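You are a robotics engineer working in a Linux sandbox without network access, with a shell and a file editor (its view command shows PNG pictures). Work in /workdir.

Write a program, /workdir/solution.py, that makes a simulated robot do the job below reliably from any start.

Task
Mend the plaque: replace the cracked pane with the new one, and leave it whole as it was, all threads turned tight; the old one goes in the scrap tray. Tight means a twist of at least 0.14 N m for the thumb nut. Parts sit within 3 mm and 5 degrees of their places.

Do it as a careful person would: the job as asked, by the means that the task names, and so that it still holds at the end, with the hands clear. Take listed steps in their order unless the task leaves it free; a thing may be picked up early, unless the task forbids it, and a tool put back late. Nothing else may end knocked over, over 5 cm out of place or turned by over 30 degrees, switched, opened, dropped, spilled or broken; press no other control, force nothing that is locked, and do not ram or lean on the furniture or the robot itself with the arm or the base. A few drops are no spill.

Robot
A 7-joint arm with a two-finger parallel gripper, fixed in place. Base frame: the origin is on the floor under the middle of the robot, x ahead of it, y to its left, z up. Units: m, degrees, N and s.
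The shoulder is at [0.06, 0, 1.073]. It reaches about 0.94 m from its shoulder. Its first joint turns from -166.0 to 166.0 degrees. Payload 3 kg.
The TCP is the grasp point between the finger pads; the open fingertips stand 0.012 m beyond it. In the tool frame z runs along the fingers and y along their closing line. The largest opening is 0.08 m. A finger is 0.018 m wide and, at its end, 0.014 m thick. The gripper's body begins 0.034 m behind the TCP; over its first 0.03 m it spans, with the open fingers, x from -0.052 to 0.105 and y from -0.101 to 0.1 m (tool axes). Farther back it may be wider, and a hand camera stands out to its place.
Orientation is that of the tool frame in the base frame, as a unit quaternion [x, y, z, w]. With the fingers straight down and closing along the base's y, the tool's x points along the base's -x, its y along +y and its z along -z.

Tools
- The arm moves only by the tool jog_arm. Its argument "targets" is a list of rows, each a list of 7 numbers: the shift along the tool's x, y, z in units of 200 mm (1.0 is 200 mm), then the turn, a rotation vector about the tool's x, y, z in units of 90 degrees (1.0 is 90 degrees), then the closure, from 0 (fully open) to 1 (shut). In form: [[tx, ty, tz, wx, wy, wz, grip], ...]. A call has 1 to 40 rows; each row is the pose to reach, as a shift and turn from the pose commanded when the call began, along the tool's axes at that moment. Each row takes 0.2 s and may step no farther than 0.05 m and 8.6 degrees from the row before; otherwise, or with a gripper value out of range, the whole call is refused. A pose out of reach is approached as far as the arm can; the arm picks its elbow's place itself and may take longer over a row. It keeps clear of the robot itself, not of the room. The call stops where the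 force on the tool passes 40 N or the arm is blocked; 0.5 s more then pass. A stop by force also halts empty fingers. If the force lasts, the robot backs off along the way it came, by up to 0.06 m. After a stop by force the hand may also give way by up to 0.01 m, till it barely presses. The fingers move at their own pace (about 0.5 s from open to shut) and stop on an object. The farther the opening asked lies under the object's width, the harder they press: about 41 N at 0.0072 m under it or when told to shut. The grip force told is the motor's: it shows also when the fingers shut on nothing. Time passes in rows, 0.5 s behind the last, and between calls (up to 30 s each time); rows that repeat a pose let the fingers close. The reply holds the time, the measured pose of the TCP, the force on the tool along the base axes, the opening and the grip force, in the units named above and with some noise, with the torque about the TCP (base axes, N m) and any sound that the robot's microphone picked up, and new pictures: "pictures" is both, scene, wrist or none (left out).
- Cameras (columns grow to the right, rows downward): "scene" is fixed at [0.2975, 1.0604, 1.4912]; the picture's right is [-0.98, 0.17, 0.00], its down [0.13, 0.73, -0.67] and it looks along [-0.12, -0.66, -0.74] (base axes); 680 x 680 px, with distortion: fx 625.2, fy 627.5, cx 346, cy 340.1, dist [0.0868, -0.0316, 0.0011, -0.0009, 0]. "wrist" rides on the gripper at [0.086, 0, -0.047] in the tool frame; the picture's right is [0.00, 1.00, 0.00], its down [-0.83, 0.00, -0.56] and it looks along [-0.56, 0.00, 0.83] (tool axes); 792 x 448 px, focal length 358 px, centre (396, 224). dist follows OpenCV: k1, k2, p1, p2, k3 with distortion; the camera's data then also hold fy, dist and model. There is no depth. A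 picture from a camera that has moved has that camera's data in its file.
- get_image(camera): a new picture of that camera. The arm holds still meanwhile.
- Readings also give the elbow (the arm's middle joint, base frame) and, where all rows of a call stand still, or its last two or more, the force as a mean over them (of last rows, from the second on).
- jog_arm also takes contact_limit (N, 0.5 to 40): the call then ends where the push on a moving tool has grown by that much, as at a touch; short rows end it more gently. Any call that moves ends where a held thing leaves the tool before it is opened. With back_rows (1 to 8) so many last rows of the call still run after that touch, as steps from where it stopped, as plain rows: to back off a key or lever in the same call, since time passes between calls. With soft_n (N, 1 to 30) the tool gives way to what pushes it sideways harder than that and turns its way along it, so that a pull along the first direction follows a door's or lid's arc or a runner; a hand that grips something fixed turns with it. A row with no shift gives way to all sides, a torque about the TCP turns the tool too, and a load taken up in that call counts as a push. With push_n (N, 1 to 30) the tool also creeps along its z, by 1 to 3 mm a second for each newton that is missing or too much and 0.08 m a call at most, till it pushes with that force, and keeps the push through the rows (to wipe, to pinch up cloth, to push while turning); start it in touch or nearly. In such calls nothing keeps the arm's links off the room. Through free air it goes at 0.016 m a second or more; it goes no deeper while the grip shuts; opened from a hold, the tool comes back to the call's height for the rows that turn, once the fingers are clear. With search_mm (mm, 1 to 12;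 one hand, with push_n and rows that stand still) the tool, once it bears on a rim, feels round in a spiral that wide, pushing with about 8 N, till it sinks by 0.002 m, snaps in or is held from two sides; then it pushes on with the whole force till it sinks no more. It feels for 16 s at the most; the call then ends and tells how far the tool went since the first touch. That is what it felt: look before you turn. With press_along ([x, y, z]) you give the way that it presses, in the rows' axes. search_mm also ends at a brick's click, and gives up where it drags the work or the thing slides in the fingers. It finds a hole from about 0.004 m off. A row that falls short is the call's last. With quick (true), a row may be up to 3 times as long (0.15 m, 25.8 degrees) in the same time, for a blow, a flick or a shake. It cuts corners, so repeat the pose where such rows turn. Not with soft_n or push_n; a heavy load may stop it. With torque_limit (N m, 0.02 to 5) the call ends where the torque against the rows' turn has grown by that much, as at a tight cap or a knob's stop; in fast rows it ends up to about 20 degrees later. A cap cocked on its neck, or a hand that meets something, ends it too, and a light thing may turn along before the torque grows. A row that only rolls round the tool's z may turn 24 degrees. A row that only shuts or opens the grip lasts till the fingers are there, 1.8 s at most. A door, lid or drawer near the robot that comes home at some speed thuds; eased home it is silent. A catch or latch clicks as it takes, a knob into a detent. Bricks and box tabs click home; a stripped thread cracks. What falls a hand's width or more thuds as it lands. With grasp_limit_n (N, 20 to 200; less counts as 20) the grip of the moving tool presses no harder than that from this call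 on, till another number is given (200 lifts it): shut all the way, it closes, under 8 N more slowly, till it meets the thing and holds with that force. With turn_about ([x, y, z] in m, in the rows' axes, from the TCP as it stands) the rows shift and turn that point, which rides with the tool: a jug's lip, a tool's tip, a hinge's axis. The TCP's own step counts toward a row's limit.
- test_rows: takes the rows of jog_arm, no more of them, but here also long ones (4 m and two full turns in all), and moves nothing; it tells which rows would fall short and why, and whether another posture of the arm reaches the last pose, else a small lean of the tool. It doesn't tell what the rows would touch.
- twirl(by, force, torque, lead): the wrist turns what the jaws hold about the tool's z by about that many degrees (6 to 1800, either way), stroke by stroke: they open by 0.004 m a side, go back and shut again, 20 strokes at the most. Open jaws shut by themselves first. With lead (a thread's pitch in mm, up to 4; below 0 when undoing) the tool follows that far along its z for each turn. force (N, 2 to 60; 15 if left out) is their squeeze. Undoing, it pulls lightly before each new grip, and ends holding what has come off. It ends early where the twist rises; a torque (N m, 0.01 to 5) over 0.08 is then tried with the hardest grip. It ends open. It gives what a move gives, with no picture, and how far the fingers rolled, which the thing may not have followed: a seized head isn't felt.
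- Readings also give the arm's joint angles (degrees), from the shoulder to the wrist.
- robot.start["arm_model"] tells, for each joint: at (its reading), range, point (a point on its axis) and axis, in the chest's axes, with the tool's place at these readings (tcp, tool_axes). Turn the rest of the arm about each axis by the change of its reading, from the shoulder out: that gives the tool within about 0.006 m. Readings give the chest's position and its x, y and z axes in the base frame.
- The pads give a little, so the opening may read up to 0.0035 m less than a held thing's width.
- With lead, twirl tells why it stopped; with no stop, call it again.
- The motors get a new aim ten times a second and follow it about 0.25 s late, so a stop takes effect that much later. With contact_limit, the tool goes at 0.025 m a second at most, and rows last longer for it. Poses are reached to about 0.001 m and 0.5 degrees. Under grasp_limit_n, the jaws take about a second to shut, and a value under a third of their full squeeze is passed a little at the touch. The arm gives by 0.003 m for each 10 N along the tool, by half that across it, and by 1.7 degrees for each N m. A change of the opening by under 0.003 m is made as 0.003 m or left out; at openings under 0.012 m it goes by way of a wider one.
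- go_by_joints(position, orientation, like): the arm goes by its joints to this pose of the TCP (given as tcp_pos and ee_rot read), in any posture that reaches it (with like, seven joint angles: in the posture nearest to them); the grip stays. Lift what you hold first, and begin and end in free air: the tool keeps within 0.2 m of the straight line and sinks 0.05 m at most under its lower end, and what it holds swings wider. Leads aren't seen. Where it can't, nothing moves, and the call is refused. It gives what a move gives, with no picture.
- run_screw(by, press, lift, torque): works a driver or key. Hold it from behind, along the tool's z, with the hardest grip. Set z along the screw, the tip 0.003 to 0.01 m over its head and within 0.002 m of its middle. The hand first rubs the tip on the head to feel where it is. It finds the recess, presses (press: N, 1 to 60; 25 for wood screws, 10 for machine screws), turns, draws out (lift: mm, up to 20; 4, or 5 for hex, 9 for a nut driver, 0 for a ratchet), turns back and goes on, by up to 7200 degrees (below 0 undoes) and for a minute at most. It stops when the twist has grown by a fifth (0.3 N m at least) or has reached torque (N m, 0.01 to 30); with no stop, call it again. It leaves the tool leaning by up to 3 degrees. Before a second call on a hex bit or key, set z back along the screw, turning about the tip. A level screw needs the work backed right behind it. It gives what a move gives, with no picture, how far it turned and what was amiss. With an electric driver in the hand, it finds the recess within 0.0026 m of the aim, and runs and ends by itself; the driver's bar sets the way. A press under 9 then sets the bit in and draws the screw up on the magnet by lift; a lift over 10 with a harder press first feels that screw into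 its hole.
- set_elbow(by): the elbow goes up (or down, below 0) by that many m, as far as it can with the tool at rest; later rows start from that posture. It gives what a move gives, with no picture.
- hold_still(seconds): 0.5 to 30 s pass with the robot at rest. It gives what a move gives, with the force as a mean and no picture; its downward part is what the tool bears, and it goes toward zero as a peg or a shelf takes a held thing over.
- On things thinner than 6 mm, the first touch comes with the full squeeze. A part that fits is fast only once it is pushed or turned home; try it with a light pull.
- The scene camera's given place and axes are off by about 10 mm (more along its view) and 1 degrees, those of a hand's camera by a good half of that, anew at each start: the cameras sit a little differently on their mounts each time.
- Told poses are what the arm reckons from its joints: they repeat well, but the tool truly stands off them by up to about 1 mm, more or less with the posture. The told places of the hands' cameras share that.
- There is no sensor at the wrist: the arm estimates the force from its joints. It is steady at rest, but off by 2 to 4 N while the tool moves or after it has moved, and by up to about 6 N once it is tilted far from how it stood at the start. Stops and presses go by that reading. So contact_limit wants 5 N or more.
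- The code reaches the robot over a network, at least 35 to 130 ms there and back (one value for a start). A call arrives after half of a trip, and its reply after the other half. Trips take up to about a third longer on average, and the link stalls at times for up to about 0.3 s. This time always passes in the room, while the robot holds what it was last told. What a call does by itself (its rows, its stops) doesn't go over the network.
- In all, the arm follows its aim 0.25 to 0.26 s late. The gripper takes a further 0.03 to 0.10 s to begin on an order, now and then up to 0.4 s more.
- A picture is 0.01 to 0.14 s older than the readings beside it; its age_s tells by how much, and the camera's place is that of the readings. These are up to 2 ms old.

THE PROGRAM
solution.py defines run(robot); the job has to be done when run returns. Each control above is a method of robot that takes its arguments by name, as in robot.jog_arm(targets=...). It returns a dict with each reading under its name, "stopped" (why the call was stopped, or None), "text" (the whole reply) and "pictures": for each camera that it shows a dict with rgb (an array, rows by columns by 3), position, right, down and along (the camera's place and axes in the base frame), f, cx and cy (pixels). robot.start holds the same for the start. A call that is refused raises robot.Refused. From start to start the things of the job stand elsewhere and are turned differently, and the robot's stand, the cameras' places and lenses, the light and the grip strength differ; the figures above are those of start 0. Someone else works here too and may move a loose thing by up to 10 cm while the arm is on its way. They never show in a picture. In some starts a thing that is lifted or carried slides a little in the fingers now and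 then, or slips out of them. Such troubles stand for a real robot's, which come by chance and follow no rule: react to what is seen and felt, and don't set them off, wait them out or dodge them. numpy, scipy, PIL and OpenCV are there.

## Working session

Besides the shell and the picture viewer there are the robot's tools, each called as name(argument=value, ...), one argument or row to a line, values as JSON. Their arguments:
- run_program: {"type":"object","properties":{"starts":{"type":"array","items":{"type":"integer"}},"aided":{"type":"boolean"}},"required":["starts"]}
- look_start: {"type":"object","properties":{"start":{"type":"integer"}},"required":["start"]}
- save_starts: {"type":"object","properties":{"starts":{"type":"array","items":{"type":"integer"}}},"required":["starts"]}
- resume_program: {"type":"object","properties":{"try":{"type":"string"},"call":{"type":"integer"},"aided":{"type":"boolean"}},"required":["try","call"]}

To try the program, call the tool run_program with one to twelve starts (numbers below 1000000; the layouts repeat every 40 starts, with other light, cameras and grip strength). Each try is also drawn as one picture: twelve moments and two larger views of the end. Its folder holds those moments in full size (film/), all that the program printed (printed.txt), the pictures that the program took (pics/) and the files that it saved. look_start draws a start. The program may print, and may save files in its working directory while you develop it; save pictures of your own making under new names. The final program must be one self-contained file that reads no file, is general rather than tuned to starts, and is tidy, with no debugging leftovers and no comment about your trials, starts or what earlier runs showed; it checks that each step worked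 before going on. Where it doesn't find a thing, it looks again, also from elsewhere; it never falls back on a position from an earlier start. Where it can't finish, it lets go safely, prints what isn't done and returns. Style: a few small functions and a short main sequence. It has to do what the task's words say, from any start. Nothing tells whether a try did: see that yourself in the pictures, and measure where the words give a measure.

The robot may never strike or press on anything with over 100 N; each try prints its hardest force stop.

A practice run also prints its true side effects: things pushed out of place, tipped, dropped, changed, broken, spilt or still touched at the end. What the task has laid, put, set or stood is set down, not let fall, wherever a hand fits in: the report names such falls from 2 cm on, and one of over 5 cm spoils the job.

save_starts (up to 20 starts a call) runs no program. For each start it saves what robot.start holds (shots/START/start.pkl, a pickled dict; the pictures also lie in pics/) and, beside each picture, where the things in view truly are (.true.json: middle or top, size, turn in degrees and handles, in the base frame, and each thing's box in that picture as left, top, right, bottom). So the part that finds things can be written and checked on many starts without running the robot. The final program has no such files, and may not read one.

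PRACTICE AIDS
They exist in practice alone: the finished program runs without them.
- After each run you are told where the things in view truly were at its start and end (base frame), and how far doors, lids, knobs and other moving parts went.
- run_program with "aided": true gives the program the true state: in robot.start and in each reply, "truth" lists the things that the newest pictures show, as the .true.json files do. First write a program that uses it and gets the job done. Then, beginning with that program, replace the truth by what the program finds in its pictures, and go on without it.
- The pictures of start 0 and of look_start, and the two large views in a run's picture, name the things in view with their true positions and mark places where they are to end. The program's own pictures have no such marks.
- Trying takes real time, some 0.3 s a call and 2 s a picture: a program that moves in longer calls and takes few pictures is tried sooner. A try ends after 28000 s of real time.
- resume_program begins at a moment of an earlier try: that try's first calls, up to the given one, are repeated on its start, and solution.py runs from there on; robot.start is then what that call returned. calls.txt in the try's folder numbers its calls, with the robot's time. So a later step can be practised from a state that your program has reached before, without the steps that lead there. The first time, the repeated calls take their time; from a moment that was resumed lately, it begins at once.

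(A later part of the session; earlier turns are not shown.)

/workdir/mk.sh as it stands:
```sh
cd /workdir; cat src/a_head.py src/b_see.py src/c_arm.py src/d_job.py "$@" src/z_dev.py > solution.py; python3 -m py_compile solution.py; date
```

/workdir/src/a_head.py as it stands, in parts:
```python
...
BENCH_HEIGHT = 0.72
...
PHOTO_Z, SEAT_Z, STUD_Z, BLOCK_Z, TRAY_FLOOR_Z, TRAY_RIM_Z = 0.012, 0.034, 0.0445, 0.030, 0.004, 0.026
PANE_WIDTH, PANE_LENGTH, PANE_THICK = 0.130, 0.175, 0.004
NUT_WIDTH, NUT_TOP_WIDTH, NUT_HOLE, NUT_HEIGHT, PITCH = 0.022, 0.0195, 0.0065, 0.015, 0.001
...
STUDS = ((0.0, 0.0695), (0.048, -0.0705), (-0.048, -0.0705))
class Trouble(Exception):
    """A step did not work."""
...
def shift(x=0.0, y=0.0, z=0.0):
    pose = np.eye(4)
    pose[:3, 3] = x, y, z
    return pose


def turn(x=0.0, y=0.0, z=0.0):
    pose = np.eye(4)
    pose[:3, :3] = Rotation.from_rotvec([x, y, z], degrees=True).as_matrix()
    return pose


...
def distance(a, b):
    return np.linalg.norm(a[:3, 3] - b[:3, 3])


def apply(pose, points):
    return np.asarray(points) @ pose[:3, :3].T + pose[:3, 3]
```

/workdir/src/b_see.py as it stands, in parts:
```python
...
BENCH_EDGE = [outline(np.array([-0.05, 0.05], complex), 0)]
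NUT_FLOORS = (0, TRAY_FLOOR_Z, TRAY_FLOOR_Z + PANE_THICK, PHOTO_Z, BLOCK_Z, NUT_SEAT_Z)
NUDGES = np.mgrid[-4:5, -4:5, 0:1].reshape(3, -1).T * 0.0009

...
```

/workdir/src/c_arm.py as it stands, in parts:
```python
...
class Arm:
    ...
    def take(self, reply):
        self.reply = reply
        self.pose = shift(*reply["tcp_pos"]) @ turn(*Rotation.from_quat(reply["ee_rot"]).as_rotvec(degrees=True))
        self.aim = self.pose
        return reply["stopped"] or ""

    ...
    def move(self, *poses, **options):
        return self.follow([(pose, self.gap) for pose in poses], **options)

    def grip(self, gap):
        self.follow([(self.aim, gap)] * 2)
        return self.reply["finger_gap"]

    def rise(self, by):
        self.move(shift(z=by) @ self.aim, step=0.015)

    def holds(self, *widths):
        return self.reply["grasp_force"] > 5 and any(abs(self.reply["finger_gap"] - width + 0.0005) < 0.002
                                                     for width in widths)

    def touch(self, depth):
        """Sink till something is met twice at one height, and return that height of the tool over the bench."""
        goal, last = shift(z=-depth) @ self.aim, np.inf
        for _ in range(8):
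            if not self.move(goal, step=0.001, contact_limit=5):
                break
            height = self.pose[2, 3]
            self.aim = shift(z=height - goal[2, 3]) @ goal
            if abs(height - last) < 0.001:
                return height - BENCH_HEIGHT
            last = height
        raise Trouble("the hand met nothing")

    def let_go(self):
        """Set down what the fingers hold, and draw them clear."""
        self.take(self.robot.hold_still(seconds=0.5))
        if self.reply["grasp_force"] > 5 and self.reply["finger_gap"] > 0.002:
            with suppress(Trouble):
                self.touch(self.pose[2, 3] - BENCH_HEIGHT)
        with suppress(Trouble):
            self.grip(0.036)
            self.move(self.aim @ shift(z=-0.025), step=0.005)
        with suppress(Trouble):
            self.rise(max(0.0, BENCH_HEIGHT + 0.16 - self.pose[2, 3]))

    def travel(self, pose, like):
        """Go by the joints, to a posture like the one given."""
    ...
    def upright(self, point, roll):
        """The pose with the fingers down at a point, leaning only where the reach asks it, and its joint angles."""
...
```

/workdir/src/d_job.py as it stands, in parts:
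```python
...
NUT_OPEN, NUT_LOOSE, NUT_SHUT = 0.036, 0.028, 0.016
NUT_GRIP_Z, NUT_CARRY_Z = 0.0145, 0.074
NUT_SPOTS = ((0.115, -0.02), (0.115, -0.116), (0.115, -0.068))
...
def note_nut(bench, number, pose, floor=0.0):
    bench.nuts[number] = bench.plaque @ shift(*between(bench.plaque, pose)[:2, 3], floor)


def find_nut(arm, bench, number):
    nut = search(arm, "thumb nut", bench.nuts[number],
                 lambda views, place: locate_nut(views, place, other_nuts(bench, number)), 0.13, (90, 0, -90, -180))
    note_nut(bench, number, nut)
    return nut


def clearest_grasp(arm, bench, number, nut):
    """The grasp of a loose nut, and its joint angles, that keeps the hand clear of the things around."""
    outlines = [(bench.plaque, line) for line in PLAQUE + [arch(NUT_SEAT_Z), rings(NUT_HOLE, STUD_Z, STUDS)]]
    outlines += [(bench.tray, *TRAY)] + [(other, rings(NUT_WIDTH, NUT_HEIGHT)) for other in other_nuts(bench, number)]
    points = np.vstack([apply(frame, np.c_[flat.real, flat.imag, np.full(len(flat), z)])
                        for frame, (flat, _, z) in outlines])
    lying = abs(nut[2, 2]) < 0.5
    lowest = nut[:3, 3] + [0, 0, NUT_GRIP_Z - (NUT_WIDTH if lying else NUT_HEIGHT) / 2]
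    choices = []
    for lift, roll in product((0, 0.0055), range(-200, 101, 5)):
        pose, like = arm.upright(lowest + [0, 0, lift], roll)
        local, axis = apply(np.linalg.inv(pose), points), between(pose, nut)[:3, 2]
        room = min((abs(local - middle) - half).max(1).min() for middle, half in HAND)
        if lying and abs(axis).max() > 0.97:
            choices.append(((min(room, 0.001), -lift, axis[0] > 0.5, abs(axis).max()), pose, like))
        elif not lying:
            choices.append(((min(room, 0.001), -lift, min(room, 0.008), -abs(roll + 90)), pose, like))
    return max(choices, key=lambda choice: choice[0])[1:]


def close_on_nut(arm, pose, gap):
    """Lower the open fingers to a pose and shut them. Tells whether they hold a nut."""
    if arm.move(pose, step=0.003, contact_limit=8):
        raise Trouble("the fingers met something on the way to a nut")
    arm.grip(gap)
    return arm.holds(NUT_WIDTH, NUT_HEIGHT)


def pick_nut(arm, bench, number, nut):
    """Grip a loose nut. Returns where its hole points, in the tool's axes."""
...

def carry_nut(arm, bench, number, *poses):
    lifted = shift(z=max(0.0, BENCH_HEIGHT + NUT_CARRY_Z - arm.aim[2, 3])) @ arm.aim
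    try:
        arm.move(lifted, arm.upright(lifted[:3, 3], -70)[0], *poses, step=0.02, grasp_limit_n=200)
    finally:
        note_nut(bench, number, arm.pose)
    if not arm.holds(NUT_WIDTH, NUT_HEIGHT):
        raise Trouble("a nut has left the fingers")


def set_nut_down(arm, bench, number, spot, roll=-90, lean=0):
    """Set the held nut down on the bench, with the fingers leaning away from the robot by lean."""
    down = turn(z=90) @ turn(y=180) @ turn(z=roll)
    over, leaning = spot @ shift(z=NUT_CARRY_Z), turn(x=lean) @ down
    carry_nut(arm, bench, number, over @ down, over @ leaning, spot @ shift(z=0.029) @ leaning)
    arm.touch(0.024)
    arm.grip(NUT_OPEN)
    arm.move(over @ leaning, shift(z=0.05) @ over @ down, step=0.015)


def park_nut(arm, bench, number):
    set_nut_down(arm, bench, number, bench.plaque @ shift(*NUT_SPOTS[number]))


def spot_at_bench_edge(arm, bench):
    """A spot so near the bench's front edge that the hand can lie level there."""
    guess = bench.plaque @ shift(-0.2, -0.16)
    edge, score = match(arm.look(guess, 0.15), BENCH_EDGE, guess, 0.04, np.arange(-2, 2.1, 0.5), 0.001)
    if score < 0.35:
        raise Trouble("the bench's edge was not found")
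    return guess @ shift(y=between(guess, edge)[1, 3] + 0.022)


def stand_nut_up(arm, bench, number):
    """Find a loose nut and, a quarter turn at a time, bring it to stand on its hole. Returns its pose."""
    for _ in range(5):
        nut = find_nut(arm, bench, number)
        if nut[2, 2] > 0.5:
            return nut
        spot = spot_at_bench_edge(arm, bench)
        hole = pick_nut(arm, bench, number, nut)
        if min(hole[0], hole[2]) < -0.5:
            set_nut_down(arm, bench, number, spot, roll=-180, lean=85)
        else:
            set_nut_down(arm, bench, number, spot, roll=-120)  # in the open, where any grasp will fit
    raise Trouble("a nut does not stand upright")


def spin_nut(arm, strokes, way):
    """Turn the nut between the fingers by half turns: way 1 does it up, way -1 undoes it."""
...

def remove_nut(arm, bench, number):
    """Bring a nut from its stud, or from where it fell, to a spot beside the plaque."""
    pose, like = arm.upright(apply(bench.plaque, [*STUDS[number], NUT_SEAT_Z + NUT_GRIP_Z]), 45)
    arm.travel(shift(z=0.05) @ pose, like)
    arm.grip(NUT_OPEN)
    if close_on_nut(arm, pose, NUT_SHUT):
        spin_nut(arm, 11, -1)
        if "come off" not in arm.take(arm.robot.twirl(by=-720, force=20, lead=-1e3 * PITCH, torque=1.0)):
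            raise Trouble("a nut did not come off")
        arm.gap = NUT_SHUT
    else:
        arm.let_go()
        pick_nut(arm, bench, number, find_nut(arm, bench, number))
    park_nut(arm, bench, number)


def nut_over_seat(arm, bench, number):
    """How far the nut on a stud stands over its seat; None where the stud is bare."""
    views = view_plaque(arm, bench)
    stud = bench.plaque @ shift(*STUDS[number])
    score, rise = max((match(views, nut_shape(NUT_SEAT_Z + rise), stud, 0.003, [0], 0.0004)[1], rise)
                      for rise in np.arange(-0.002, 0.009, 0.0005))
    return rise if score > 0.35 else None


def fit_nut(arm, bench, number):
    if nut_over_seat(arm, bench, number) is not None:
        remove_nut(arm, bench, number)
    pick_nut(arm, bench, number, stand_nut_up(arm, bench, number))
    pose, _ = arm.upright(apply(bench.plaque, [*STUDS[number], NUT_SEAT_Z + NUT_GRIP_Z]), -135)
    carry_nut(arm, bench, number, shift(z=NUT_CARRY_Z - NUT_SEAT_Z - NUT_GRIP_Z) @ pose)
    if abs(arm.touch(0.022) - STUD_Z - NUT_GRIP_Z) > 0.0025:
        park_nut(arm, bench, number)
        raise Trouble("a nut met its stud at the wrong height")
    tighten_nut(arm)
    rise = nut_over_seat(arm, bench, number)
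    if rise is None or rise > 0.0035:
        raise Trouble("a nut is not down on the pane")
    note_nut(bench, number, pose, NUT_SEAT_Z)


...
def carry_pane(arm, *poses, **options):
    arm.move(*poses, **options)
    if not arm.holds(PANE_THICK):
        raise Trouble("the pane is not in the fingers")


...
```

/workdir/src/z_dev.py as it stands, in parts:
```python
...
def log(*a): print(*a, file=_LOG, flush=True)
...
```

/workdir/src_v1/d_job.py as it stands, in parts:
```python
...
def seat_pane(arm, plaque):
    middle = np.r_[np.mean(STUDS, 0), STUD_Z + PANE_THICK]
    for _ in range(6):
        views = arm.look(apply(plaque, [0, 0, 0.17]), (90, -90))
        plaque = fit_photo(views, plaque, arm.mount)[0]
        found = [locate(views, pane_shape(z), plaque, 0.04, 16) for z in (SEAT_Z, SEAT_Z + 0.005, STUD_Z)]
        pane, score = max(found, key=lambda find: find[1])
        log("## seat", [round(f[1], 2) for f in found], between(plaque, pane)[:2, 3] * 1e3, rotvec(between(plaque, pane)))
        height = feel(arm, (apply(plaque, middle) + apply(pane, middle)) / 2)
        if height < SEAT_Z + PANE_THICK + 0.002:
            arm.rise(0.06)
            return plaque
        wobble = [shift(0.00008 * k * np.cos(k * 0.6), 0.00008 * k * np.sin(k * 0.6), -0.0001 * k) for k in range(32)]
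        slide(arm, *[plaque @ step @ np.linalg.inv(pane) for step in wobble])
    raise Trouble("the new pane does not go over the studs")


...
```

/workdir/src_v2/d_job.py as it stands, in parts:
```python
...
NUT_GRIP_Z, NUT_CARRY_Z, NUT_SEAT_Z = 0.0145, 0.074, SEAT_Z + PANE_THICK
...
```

run_program(
  starts=[21,24,27,31],
  aided=true,
)

```text
start 21: the program ran to its end; ended at 727 s after 334 calls; force stops 0; side effects: none; picture: runs/029_start21/film.png
truly, at the start (base frame, m): new pane middle [0.155, 0.778, 0.752], turned -45.0 degrees; thumb nut middle [0.213, 0.621, 0.765], turned -45.0 degrees; thumb nut middle [0.281, 0.553, 0.765], turned -45.0 degrees; thumb nut middle [0.346, 0.685, 0.765], turned -45.0 degrees; cracked pane middle [0.297, 0.636, 0.756], turned -45.0 degrees; scrap top [0.467, 0.467, 0.724], turned -45.0 degrees
truly, at the end (base frame, m): new pane middle [0.155, 0.778, 0.752], turned -45.0 degrees; thumb nut middle [0.214, 0.621, 0.765], turned -45.0 degrees; thumb nut middle [0.282, 0.553, 0.765], turned -45.0 degrees; thumb nut middle [0.356, 0.53, 0.727], turned -139.0 degrees; cracked pane middle [0.297, 0.636, 0.756], turned -45.0 degrees; scrap top [0.467, 0.467, 0.724], turned -45.0 degrees; arched plaque middle [0.298, 0.637, 0.742], turned -45.0 degrees; scrap tray middle [0.467, 0.467, 0.733], turned -45.0 degrees; large picture frame middle [0.604, 0.746, 0.727], turned 138.0 degrees; grey frame glass middle [0.604, 0.746, 0.727], turned 138.0 degrees; spotted backing board middle [0.604, 0.746, 0.724], turned 138.0 degrees
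drop: the fingers met something on the way to a nut
drop: stopped in row 15: the held thing left the tool; the commanded pose is now the measured one

start 24: the program ran to its end; ended at 734 s after 352 calls; force stops 0; side effects: rg nut on the floor; picture: runs/029_start24/film.png
truly, at the start (base frame, m): new pane middle [0.297, 0.778, 0.752], turned -45.0 degrees; thumb nut middle [0.355, 0.621, 0.765], turned -45.0 degrees; thumb nut middle [0.423, 0.553, 0.765], turned -45.0 degrees; thumb nut middle [0.487, 0.685, 0.765], turned -45.0 degrees; cracked pane middle [0.438, 0.636, 0.756], turned -45.0 degrees; scrap top [0.608, 0.467, 0.724], turned -45.0 degrees; arched plaque middle [0.438, 0.637, 0.742], turned -45.0 degrees; scrap tray middle [0.608, 0.467, 0.733], turned -45.0 degrees
truly, at the end (base frame, m): new pane middle [0.297, 0.778, 0.752], turned -45.0 degrees; thumb nut middle [0.355, 0.622, 0.765], turned -45.0 degrees; thumb nut middle [0.423, 0.553, 0.765], turned -45.0 degrees; thumb nut middle [0.584, 0.717, 0.007], turned 119.0 degrees; cracked pane middle [0.439, 0.636, 0.756], turned -45.0 degrees; scrap top [0.608, 0.467, 0.724], turned -45.0 degrees; arched plaque middle [0.439, 0.637, 0.742], turned -45.0 degrees
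drop: stopped in row 26: the held thing left the tool; the commanded pose is now the measured one
drop: the thumb nut was not found
drop: the thumb nut was not found
drop: the thumb nut was not found
drop: the thumb nut was not found

start 27: the program ran to its end; ended at 471 s after 203 calls; force stops 0; side effects: none; picture: runs/029_start27/film.png
truly, at the start (base frame, m): new pane middle [0.191, 0.742, 0.752], turned -45.0 degrees; thumb nut middle [0.249, 0.586, 0.765], turned -45.0 degrees; thumb nut middle [0.317, 0.518, 0.765], turned -45.0 degrees; thumb nut middle [0.381, 0.65, 0.765], turned -45.0 degrees; cracked pane middle [0.332, 0.601, 0.756], turned -45.0 degrees; scrap top [0.502, 0.432, 0.724], turned -45.0 degrees; scrap tray middle [0.502, 0.432, 0.733], turned -45.0 degrees; arched plaque middle [0.332, 0.601, 0.742], turned -45.0 degrees; wall bumper middle [0.687, 0.247, 0.735], turned -45.0 degrees; brass hanger middle [0.67, 0.196, 0.735], turned -45.0 degrees
truly, at the end (base frame, m): new pane middle [0.191, 0.742, 0.752], turned -45.0 degrees; thumb nut middle [0.249, 0.585, 0.765], turned -45.0 degrees; thumb nut middle [0.317, 0.517, 0.765], turned -45.0 degrees; thumb nut middle [0.095, 0.648, 0.727], turned 31.0 degrees; cracked pane middle [0.332, 0.601, 0.756], turned -45.0 degrees; scrap top [0.502, 0.432, 0.724], turned -45.0 degrees; arched plaque middle [0.332, 0.601, 0.742], turned -45.0 degrees

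start 31: the program ran to its end; ended at 440 s after 216 calls; force stops 0; side effects: none; picture: runs/029_start31/film.png
truly, at the start (base frame, m): new pane middle [0.332, 0.672, 0.752], turned -45.0 degrees; thumb nut middle [0.39, 0.515, 0.765], turned -45.0 degrees; thumb nut middle [0.458, 0.447, 0.765], turned -45.0 degrees; thumb nut middle [0.522, 0.579, 0.765], turned -45.0 degrees; cracked pane middle [0.473, 0.53, 0.756], turned -45.0 degrees; scrap top [0.643, 0.361, 0.724], turned -45.0 degrees; arched plaque middle [0.474, 0.531, 0.742], turned -45.0 degrees; scrap tray middle [0.643, 0.361, 0.733], turned -45.0 degrees
truly, at the end (base frame, m): new pane middle [0.332, 0.672, 0.752], turned -45.0 degrees; thumb nut middle [0.389, 0.515, 0.765], turned -44.0 degrees; thumb nut middle [0.557, 0.484, 0.731], turned -83.0 degrees; cracked pane middle [0.472, 0.531, 0.756], turned -45.0 degrees; scrap top [0.643, 0.361, 0.724], turned -45.0 degrees; arched plaque middle [0.473, 0.531, 0.742], turned -45.0 degrees; scrap tray middle [0.643, 0.361, 0.733], turned -45.0 degrees; large picture frame middle [0.781, 0.64, 0.727], turned 138.0 degrees; grey frame glass middle [0.781, 0.64, 0.727], turned 138.0 degrees; spotted backing board middle [0.781, 0.64, 0.724], turned 138.0 degrees; silver pickup picture middle [0.559, 0.876, 0.72], its own corners [[0.399, 0.869, 0.72], [0.524, 0.72, 0.72], [0.719, 0.884, 0.72], [0.594, 1.033, 0.72]], 100% lying open; purple brochure page middle [0.582, 0.882, 0.72], its own corners [[0.542, 0.71, 0.72], [0.756, 0.906, 0.72], [0.621, 1.054, 0.72], [0.407, 0.858, 0.721]], 100% lying open; black pickup picture middle [0.593, 0.886, 0.721], its own corners [[0.562, 0.707, 0.72], [0.772, 0.917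, 0.72], [0.624, 1.065, 0.72], [0.414, 0.855, 0.721]], 100% lying open; wall bumper middle [0.862, 0.21, 0.735], turned -45.0 degrees; wall bumper middle [0.828, 0.176, 0.735], turned -45.0 degrees
remove_nut: stopped in row 24: the held thing left the tool; the commanded pose is now the measured one
remove_nut: the fingers met something on the way to a nut
remove_nut: the fingers met something on the way to a nut
remove_nut: the fingers met something on the way to a nut
remove_nut: the fingers met something on the way to a nut
drop: the fingers met something on the way to a nut
drop: the fingers met something on the way to a nut
drop: the fingers met something on the way to a nut
drop: the fingers met something on the way to a nut
drop: the fingers met something on the way to a nut
```

```bash
cd /workdir && cat > dev/nl.sh <<'E'
# nut story of a run
grep -E "locate_nut|!!|clearest|hover|>> .*N\(|grip<drop|left the tool|close_on_nut.*stopped|grip<set_nut" runs/$1/log.txt | sed -E 's/ F \[[^]]*\] Tz [-0-9.]*//; s/; the commanded.*//; s/(OLD|NEW|PL|TR)\([^)]*\) ?//g; s/<[a-z_<]* jog_//; s/ +/ /g; s/stopped in row/stop/; s/the force on the tool changed.*/F/' | cut -c1-130
E
chmod +x dev/nl.sh; dev/nl.sh 029_start31 | sed -n 2,22p; echo; dev/nl.sh 029_start24 | sed -n 2,40p | head -40
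```

```text
 >> N(-1.0,69.2,46 y-6 t0 h15)
 >> N(-1.0,69.2,47 y-6 t0 h15) 
 >> N(-1.0,69.2,48 y-6 t0 h15)
 >> N(47.8,-68.7,45 y1 t0 h15) N(-1.0,69.2,49 y-5 t0 h15)
 >> N(-1.0,69.2,50 y-5 t0 h15)
 >> N(-0.3,69.9,51 y175 t0 h15) 
 >> N(-1.0,69.2,56 y75 t0 h15)
29 carry_nut t112 [54.2 26.6 74.8] g 15.6 0 q 29 49 22 90 -24 45 -67 stop 24: the held thing left the tool
 >> N(28.7,45.2,45 y-70 t0 h15)
!! remove_nut: stop 24: the held thing left the tool
36 close_on_nut t126 [-0.1 70.2 65.4] g 36.4 0 q 51 56 0 74 0 49 45 stop 16: F
 >> N(28.7,46.6,45 y-70 t0 h15)
!! remove_nut: the fingers met something on the way to a nut
43 close_on_nut t137 [-0.2 70.2 65.2] g 36.4 0 q 51 56 0 74 -1 49 45 stop 16: F
!! remove_nut: the fingers met something on the way to a nut
50 close_on_nut t148 [-0.5 70.4 65.3] g 36.4 0 q 51 56 1 74 -1 49 45 stop 16: F
!! remove_nut: the fingers met something on the way to a nut
57 close_on_nut t159 [-0.7 69.4 65.2] g 36.4 0 q 51 56 1 74 -1 49 46 stop 15: F
!! remove_nut: the fingers met something on the way to a nut
## locate_nut [28.2 47.3 45.5] axis [-0. 0. 1.] 0.66
## locate_nut [28.6 46.7 45.5] axis [-0. 0. 1.] 0.77

 >> N(-0.0,68.7,46 y1 t0 h15)
 >> N(0.7,69.4,47 y3 t0 h15)
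 >> N(0.7,69.4,48 y4 t0 h15) 
 >> N(0.7,69.4,49 y4 t0 h15)
 >> N(0.7,69.4,50 y6 t0 h15)
 >> N(-0.0,68.7,51 y-174 t0 h15) 
 >> N(-0.0,68.7,57 y65 t4 h17)
 >> N(115.3,-21.1,21 y-56 t2 h16)
 >> N(116.0,-20.4,8 y-56 t2 h16)
32 grip t120 [115.3 -20.2 16.1] g 36.3 0 q 38 56 14 85 -18 41 -74 
 >> N(116.0,-20.4,7 y-56 t0 h15)
## locate_nut [115. -20. 7.5] axis [-0. 0. 1.] 0.79
## clearest_grasp (-90, np.float64(0.0145))
## hover 0.65
 >> N(91.9,-26.0,88 y-56 t22 h25)
49 grip t152 [ 95. -25.5 94.6] g 40.4 0 q 43 47 6 88 23 50 -110 
 >> N(104.6,-40.2,7 y-142 t180 h15)
## locate_nut [104. -40.3 7.5] axis [-0. -0. -1.] 0.85
## clearest_grasp (-110, np.float64(0.0145))
## hover 0.93
 >> N(104.6,-40.2,8 y-143 t180 h15)
 >> N(-201.5,-131.4,29 y-24 t95 h27)
 >> N(-201.5,-131.4,12 y-24 t95 h27)
72 grip t199 [-201.5 -137.9 11.7] g 36.3 0 q 122 70 -37 97 -110 47 -2 
 >> N(-201.5,-132.8,11 y10 t88 h26)
## locate_nut [-201.5 -132.6 11. ] axis [0.01 1. 0. ] 0.52
## clearest_grasp (-145, np.float64(0.0145))
## hover 0.58
 >> N(-201.5,-135.6,29 y80 t3 h16)
 >> N(-201.5,-135.6,10 y80 t3 h17)
95 grip t251 [-201.7 -138.6 9.9] g 36.4 0 q 108 63 -20 98 -121 59 -7 
 >> N(-200.8,-136.3,7 y80 t0 h15)
## locate_nut [-200.7 -135.5 7.5] axis [-0. 0. 1.] 0.83
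## clearest_grasp (-90, np.float64(0.0145))
## hover 0.72
 >> N(-201.5,-135.6,8 y80 t0 h15)
 >> N(87.0,-60.7,89 y57 t22 h25)
112 grip t285 [ 90.9 -59.9 95.3] g 40.4 0 q 47 42 2 97 29 47 -115 
 >> N(135.8,-17.5,11 y-69 t88 h26)
```

```bash
cd /workdir && dev/nl.sh 029_start21 | sed -n 5,100p
```

```text
 >> N(-0.4,69.7,49 y5 t0 h15)
 >> N(-0.4,69.7,50 y6 t0 h15) 
 >> N(-0.4,69.7,51 y-173 t0 h15)
 >> N(1.0,69.7,56 y-103 t0 h15)
 >> N(114.1,-20.8,23 y120 t0 h15)
 >> N(114.8,-20.1,8 y120 t0 h15)
32 grip t137 [114.4 -19.6 14.6] g 36.2 0 q 42 47 18 107 -26 31 -57 
 >> N(114.8,-20.1,7 y120 t0 h15)
## locate_nut [114.5 -19.4 7.5] axis [-0. 0. 1.] 0.84
## clearest_grasp (-90, np.float64(0.0145))
## hover 0.9
 >> N(98.6,-32.1,89 y121 t22 h24)
49 grip t168 [101.3 -30.7 95.5] g 40.3 0 q 49 35 10 110 26 40 -116 
 >> N(103.5,-32.8,7 y88 t180 h15)
## locate_nut [103.4 -32.7 7.5] axis [-0. -0. -1.] 0.90
## clearest_grasp (-95, np.float64(0.0145))
## hover 0.96
 >> N(103.5,-32.8,8 y88 t180 h15)
 >> N(-200.5,-131.8,28 y177 t95 h30)
 >> N(-200.5,-131.8,12 y177 t95 h30)
72 grip t212 [-200.6 -137.5 12. ] g 36.2 0 q 119 62 -17 97 -107 63 -15 
 >> N(-199.8,-132.5,11 y-179 t88 h30)
## locate_nut [-199.9 -132.5 11. ] axis [0. 1. 0.] 0.55
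## clearest_grasp (-135, np.float64(0.0145))
## hover 0.77
 >> N(-200.5,-134.6,28 y-150 t3 h16)
 >> N(-200.5,-134.6,10 y-150 t3 h16)
95 grip t260 [-200.7 -137.5 10.6] g 36.2 0 q 119 63 -17 97 -107 63 -15 
 >> N(-200.5,-134.6,7 y-150 t0 h15)
## locate_nut [-200.9 -133.5 7.5] axis [-0. 0. 1.] 0.83
## clearest_grasp (-90, np.float64(0.0145))
## hover 0.35
 >> N(-200.5,-134.6,8 y-150 t0 h15)
 >> N(118.4,-12.3,89 y178 t22 h24)
112 grip t294 [121. -11.1 94.9] g 40.3 0 q 59 36 -4 106 36 45 -121 
 >> N(87.3,-75.9,11 y74 t90 h30)
## locate_nut [ 87.4 -75.6 11. ] axis [ 0.94 -0.35 0. ] 0.54
## locate_nut [ 87.8 -75. 11. ] axis [ 0.94 -0.35 0. ] 0.49
## clearest_grasp (-60, np.float64(0.02))
## hover 0.64
138 close_on_nut t343 [ 87.3 -75. 21.8] g 36.2 0 q 72 39 -7 118 11 24 -68 stop 9: F
!! drop: the fingers met something on the way to a nut
## locate_nut [ 87.8 -75. 11. ] axis [ 0.94 -0.35 0. ] 0.50
## clearest_grasp (-60, np.float64(0.02))
## hover 0.68
 >> N(88.0,-75.2,12 y80 t90 h31)
 >> N(-199.8,-128.3,28 y147 t5 h18)
 >> N(-199.8,-128.3,10 y147 t5 h18)
164 grip t398 [-200.6 -137.8 10.4] g 36.0 0 q 120 63 -18 97 -106 62 -15 
 >> N(-200.5,-129.0,7 y147 t0 h15)
## locate_nut [-200.4 -127.7 7.5] axis [-0. 0. 1.] 0.83
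## clearest_grasp (-90, np.float64(0.0145))
## hover 0.45
 >> N(-200.5,-129.0,8 y147 t0 h15)
 >> N(66.8,22.4,87 y120 t21 h23)
181 grip t431 [70.8 24. 94.9] g 40.3 0 q 62 43 -3 94 33 49 -117 
 >> N(-47.8,-69.6,45 y0 t0 h15) N(48.4,-69.6,45 y0 t0 h15) N(126.9,16.0,7 y12 t180 h15)
## locate_nut [126.4 16.7 7.5] axis [-0. -0. -1.] 0.87
## locate_nut [126.4 16.7 7.5] axis [-0. -0. -1.] 0.93
## clearest_grasp (-90, np.float64(0.0145))
## hover 0.95
 >> N(126.9,16.0,8 y12 t180 h15)
 >> N(-201.2,-131.1,29 y74 t95 h24)
212 grip t492 [-200.7 -137.6 11.9] g 36.2 0 q 120 63 -18 97 -106 62 -15 
 >> N(-199.8,-133.9,11 y-19 t88 h25)
## locate_nut [-200. -133.1 11. ] axis [0. 1. 0.] 0.53
## clearest_grasp (-135, np.float64(0.0145))
## hover 0.72
235 grip t541 [-201.2 -138. 10.6] g 36.2 0 q 120 63 -18 97 -106 62 -16 
## locate_nut [-201.5 -134.6 7.5] axis [-0. 0. 1.] 0.84
## clearest_grasp (-90, np.float64(0.0145))
## hover 0.41
251 carry_nut t571 [-34. -81.2 85.7] g 0.0 26 q 89 36 -14 110 14 35 -90 stop 15: the held thing left the tool
 >> N(-64.8,-147.3,7 y164 t180 h15)
!! drop: stop 15: the held thing left the tool
## locate_nut [ -64.9 -146.5 7.5] axis [-0. -0. -1.] 0.91
## locate_nut [ -64.2 -147.1 7.5] axis [-0. -0. -1.] 0.89
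## clearest_grasp (25, np.float64(0.0145))
## hover 0.91
 >> N(-64.8,-147.3,8 y164 t180 h15)
 >> N(-200.5,-130.4,12 y-3 t95 h31)
285 grip t632 [-200.8 -137.6 13. ] g 36.5 0 q 100 60 3 98 -120 76 -20 
 >> N(-201.2,-132.5,11 y1 t88 h30)
## locate_nut [-201.4 -132.1 11. ] axis [0. 1. 0.] 0.56
## clearest_grasp (-135, np.float64(0.0145))
## hover 0.76
 >> N(-200.5,-136.0,10 y25 t4 h17)
308 grip t680 [-201. -138.2 10.8] g 36.2 0 q 120 63 -18 97 -106 63 -15 
 >> N(-200.5,-136.0,7 y25 t0 h15)
## locate_nut [-200.9 -134.6 7.5] axis [-0. 0. 1.] 0.83
## clearest_grasp (-90, np.float64(0.0145))
## hover 0.4
 >> N(108.5,-17.9,90 y-5 t22 h25)
325 grip t714 [111.2 -17.6 94.9] g 40.3 0 q 60 36 -3 107 36 44 -121 
 >> N(117.0,-33.5,7 y-94 t0 h15) 
## locate_nut [117.2 -32.8 7.5] axis [-0. 0. 1.] 0.81
```

```bash
cd /workdir && dev/nl.sh 029_start24 | sed -n '41,$p' | head -24 | cut -c1-110; echo ...; dev/nl.sh 029_start24 | grep locate_nut | tail -32 | awk '{printf "%s ", $NF}'; echo; dev/nl.sh 029_start31 | sed -n '23,$p' | head -26;  dev/nl.sh 029_start27 | grep -E "locate_nut|hover|t88|t90|t9[12]" | tr '\n' ';' | sed 's/## locate_nut//g'
```

```text
 >> N(133.6,-14.0,11 y-69 t88 h31)
## locate_nut [134.7 -14.4 11. ] axis [0.94 0.33 0. ] 0.63
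## locate_nut [133.3 -13.7 11. ] axis [0.94 0.33 0. ] 0.62
## clearest_grasp (-105, np.float64(0.0145))
## hover 0.58
140 carry_nut t343 [-197.5 -136.8 73.6] g 0.0 24 q 58 50 24 90 -26 46 -131 heard: thud|stop 26: the held thing
 >> N(-218.5,-188.0,-595 y21 t106 h33)
!! drop: stop 26: the held thing left the tool
 >> N(46.0,159.9,-713 y164 t0 h15)
## locate_nut [-193.4 -207.9 37.5] axis [-0. -0. -1.] 0.16
## locate_nut [ -43.3 -216. 23. ] axis [0.94 0.33 0. ] 0.17
## locate_nut [-223.6 -174. 15. ] axis [0.18 0.98 0. ] 0.19
## locate_nut [-177.9 34.5 19. ] axis [-0.98 0.18 0. ] 0.23
## locate_nut [ 54.4 -45.2 7.5] axis [-0. 0. 1.] 0.23
## locate_nut [-405. -106.2 19.5] axis [-0. -0. -1.] 0.20
!! drop: the thumb nut was not found
## locate_nut [-192.8 -208.5 37.5] axis [-0. -0. -1.] 0.17
## locate_nut [ -78.9 -207.5 7.5] axis [-0. -0. -1.] 0.21
## locate_nut [-326.2 -115.5 23. ] axis [0.51 0.86 0. ] 0.18
## locate_nut [-178.3 30.9 23. ] axis [-0.98 0.18 0. ] 0.23
## locate_nut [ 56. -44.6 7.5] axis [-0. 0. 1.] 0.23
## locate_nut [-409.8 -101.7 37.5] axis [-0. -0. -1.] 0.21
!! drop: the thumb nut was not found
## locate_nut [-221.2 -40.5 19. ] axis [-0.01 -1. 0. ] 0.16
...
0.79 0.85 0.52 0.83 0.63 0.62 0.16 0.17 0.19 0.23 0.23 0.20 0.17 0.21 0.18 0.23 0.23 0.21 0.16 0.19 0.19 0.22 0.27 0.21 0.18 0.18 0.18 0.22 0.25 0.20 
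## clearest_grasp (-90, np.float64(0.0525))
## hover 0.52
 >> N(28.7,46.6,46 y-71 t0 h15)
 >> N(62.6,-1.5,88 y-74 t22 h24)
85 grip t206 [65.6 -1.9 94.9] g 40.3 0 q 36 42 7 97 24 46 -113 
 >> N(62.6,-1.5,45 y-73 t0 h15)
## locate_nut [62.7 -2.5 45.5] axis [-0. 0. 1.] 0.71
## clearest_grasp (-90, np.float64(0.0525))
## hover 0.59
 >> N(62.6,-2.9,46 y-73 t0 h15)
 >> N(93.0,-6.4,89 y-77 t22 h24)
102 grip t238 [95.8 -6.8 94.9] g 40.3 0 q 19 44 23 99 9 42 -104 
 >> N(91.6,26.1,11 y-38 t88 h27)
## locate_nut [90.8 27.4 11. ] axis [-0.64 -0.77 0. ] 0.57
## locate_nut [91.2 26.8 11. ] axis [-0.64 -0.77 0. ] 0.57
## clearest_grasp (40, np.float64(0.02))
## hover 0.54
128 close_on_nut t285 [91.3 26.9 31.6] g 36.1 0 q 51 52 -8 89 10 40 34 stop 8: F
!! drop: the fingers met something on the way to a nut
## locate_nut [90.9 26.8 11. ] axis [-0.64 -0.77 0. ] 0.58
## clearest_grasp (40, np.float64(0.02))
## hover 0.59
149 close_on_nut t322 [93.1 29.1 25.4] g 36.1 0 q 51 53 -8 88 10 39 34 stop 9: F
!! drop: the fingers met something on the way to a nut
## locate_nut [91. 26.9 11. ] axis [-0.64 -0.77 0. ] 0.58
## clearest_grasp (40, np.float64(0.02))
 [115.1 -19.7 7.5] axis [-0. 0. 1.] 0.79;## hover 0.74; [ 63. -14.8 45.5] axis [-0. 0. 1.] 0.69;## hover 0.8; >> N(97.4,-0.3,11 y-104 t88 h25); >> N(97.4,1.1,11 y-104 t88 h26); [98. 0.7 11. ] axis [-0.98 0.18 0. ] 0.61;## hover 0.44; >> N(-165.0,-121.2,65 y152 t88 h27); [-200.6 -128.9 7.5] axis [-0. 0. 1.] 0.80;## hover 0.55; >> N(98.1,-13.7,11 y90 t88 h31); [ 98.8 -13.2 11. ] axis [-1. 0. 0.] 0.71;## hover 0.52; >> N(-165.7,-123.3,65 y-12 t88 h32); [-201.3 -128.4 7.5] axis [-0. 0. 1.] 0.81;## hover 0.57; [113. -75.8 7.5] axis [-0. -0. -1.] 0.88;## hover 0.9; >> N(-200.3,-132.5,11 y7 t88 h27); [-200.3 -133.3 11. ] axis [0. 1. 0.] 0.55;## hover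 0.69; [-200.6 -134.5 7.5] axis [-0. 0. 1.] 0.81;
```

```bash
cd /workdir && python3 - <<'E'
p='src/c_arm.py'; s=open(p).read()
a=s.index('    def holds'); b=s.index('    def touch')
s=s[:a]+'''    def holds(self, least=0.002, most=0.08):
        return self.reply["grasp_force"] > 5 and least < self.reply["finger_gap"] < most

'''+s[b:]
s=s.replace('if self.reply["grasp_force"] > 5 and self.reply["finger_gap"] > 0.002:','if self.holds():')
open(p,'w').write(s)
p='src/b_see.py'; s=open(p).read()
s=s.replace('BLOCK_Z, NUT_SEAT_Z)\n','BLOCK_Z, NUT_SEAT_Z, STUD_Z)\n'); open(p,'w').write(s)
p='src/d_job.py'; s=open(p).read()
s=s.replace('arm.holds(NUT_WIDTH, NUT_HEIGHT)','arm.holds(NUT_HEIGHT - 0.003)').replace('arm.holds(PANE_THICK)','arm.holds(most=PANE_THICK + 0.002)')
s=s.replace('0.0145, 0.074','0.0145, 0.077')
s=s.replace('''        if lying and abs(axis).max() > 0.97:
            choices.append(((min(room, 0.001), -lift, axis[0] > 0.5, abs(axis).max()), pose, like))
        elif not lying:
            choices.append(((min(room, 0.001), -lift, min(room, 0.008), -abs(roll + 90)), pose, like))
''','''        if lying:
            merits = axis[0] > 0.97, -lift, abs(axis).max()
        else:
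            merits = -lift, min(room, 0.008), -abs(roll + 90)
        choices.append(((min(room, 0.001), merits), pose, like))
''')
s=s.replace('''that keeps the hand clear of the things around."""''','''that keeps the hand clear of the things around.

    A lying nut is best taken squarely, with its hole pointing away from the hand's camera.
    """''')
a=s.index('def carry_nut'); b=s.index('def spot_at_bench_edge')
s=s[:a]+'''def carry_nut(arm, bench, number, *poses):
    way = [shift(z=max(0.0, BENCH_HEIGHT + NUT_CARRY_Z - arm.aim[2, 3])) @ arm.aim]
    if arm.reply["joint angles"][6] > 0:
        way.append(arm.upright(way[0][:3, 3], 0)[0])
    try:
        arm.move(*way, *poses, step=0.02, grasp_limit_n=200)
    finally:
        note_nut(bench, number, arm.pose)
    if not arm.holds(NUT_HEIGHT - 0.003):
        raise Trouble("a nut has left the fingers")


def park_nut(arm, bench, number):
    down = bench.plaque @ shift(*NUT_SPOTS[number]) @ turn(x=180)
    carry_nut(arm, bench, number, shift(z=NUT_CARRY_Z) @ down, shift(z=NUT_HOVER_Z) @ down)
    arm.touch(0.02)
    arm.grip(NUT_OPEN)
    arm.rise(0.1)


def tip_nut(arm, bench, number, spot):
    """Set the held nut down at the bench's edge, on the side that faced away from the hand's camera."""
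    down = turn(z=90) @ turn(x=180)
    inland, low = spot @ shift(0.075, 0.045), spot @ shift(z=NUT_HOVER_Z)
    carry_nut(arm, bench, number, inland @ shift(z=NUT_CARRY_Z) @ down, inland @ shift(z=NUT_HOVER_Z) @ down,
              low @ down, low @ turn(x=85) @ down)
    arm.touch(0.022)
    arm.grip(NUT_OPEN)
    arm.rise(0.04)
    arm.move(spot @ shift(z=0.12) @ down)


'''+s[b:]
s=s.replace('NUT_GRIP_Z, NUT_CARRY_Z = 0.0145, 0.077','NUT_GRIP_Z, NUT_HOVER_Z, NUT_CARRY_Z = 0.0145, 0.027, 0.077')
s=s.replace('''        if min(hole[0], hole[2]) < -0.5:
            set_nut_down(arm, bench, number, spot, roll=-180, lean=85)
        else:
            set_nut_down(arm, bench, number, spot, roll=-120)  # in the open, where any grasp will fit
''','''        if min(hole[0], hole[2]) < -0.9:
            tip_nut(arm, bench, number, spot)
        else:
            park_nut(arm, bench, number)
''')
s=s.replace('    for _ in range(5):\n        nut = find_nut','    for _ in range(6):\n        nut = find_nut')
a=s.index('def remove_nut'); b=s.index('def nut_over_seat')
s=s[:a]+'''def unscrew_nut(arm, stud):
    pose, like = arm.upright(apply(stud, [0, 0, NUT_SEAT_Z + NUT_GRIP_Z]), 45)
    arm.travel(shift(z=0.05) @ pose, like)
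    arm.grip(NUT_OPEN)
    if not close_on_nut(arm, pose, NUT_SHUT):
        raise Trouble("the fingers missed a nut")
    spin_nut(arm, 11, -1)
    if "come off" not in arm.take(arm.robot.twirl(by=-720, force=20, lead=-1e3 * PITCH, torque=1.0)):
        raise Trouble("a nut did not come off")
    arm.gap = NUT_SHUT


def remove_nut(arm, bench, number):
    """Bring a nut from its stud, or from where it fell, to a spot beside the plaque."""
    nut, stud = find_nut(arm, bench, number), bench.plaque @ shift(*STUDS[number])
    if distance(bench.nuts[number], stud) < 0.007:
        unscrew_nut(arm, stud)
    else:
        pick_nut(arm, bench, number, nut)
    park_nut(arm, bench, number)


'''+s[b:]
s=s.replace('arm.touch(0.022) - STUD_Z','arm.touch(0.025) - STUD_Z')
open(p,'w').write(s)
E
./mk.sh; sed -n '/^def fit_nut/,/^# ---/p' src/d_job.py
```

```text
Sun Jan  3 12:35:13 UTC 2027
def fit_nut(arm, bench, number):
    if nut_over_seat(arm, bench, number) is not None:
        remove_nut(arm, bench, number)
    pick_nut(arm, bench, number, stand_nut_up(arm, bench, number))
    pose, _ = arm.upright(apply(bench.plaque, [*STUDS[number], NUT_SEAT_Z + NUT_GRIP_Z]), -135)
    carry_nut(arm, bench, number, shift(z=NUT_CARRY_Z - NUT_SEAT_Z - NUT_GRIP_Z) @ pose)
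    if abs(arm.touch(0.025) - STUD_Z - NUT_GRIP_Z) > 0.0025:
        park_nut(arm, bench, number)
        raise Trouble("a nut met its stud at the wrong height")
    tighten_nut(arm)
    rise = nut_over_seat(arm, bench, number)
    if rise is None or rise > 0.0035:
        raise Trouble("a nut is not down on the pane")
    note_nut(bench, number, pose, NUT_SEAT_Z)


# ---------------------------------------------------------------- the panes
```

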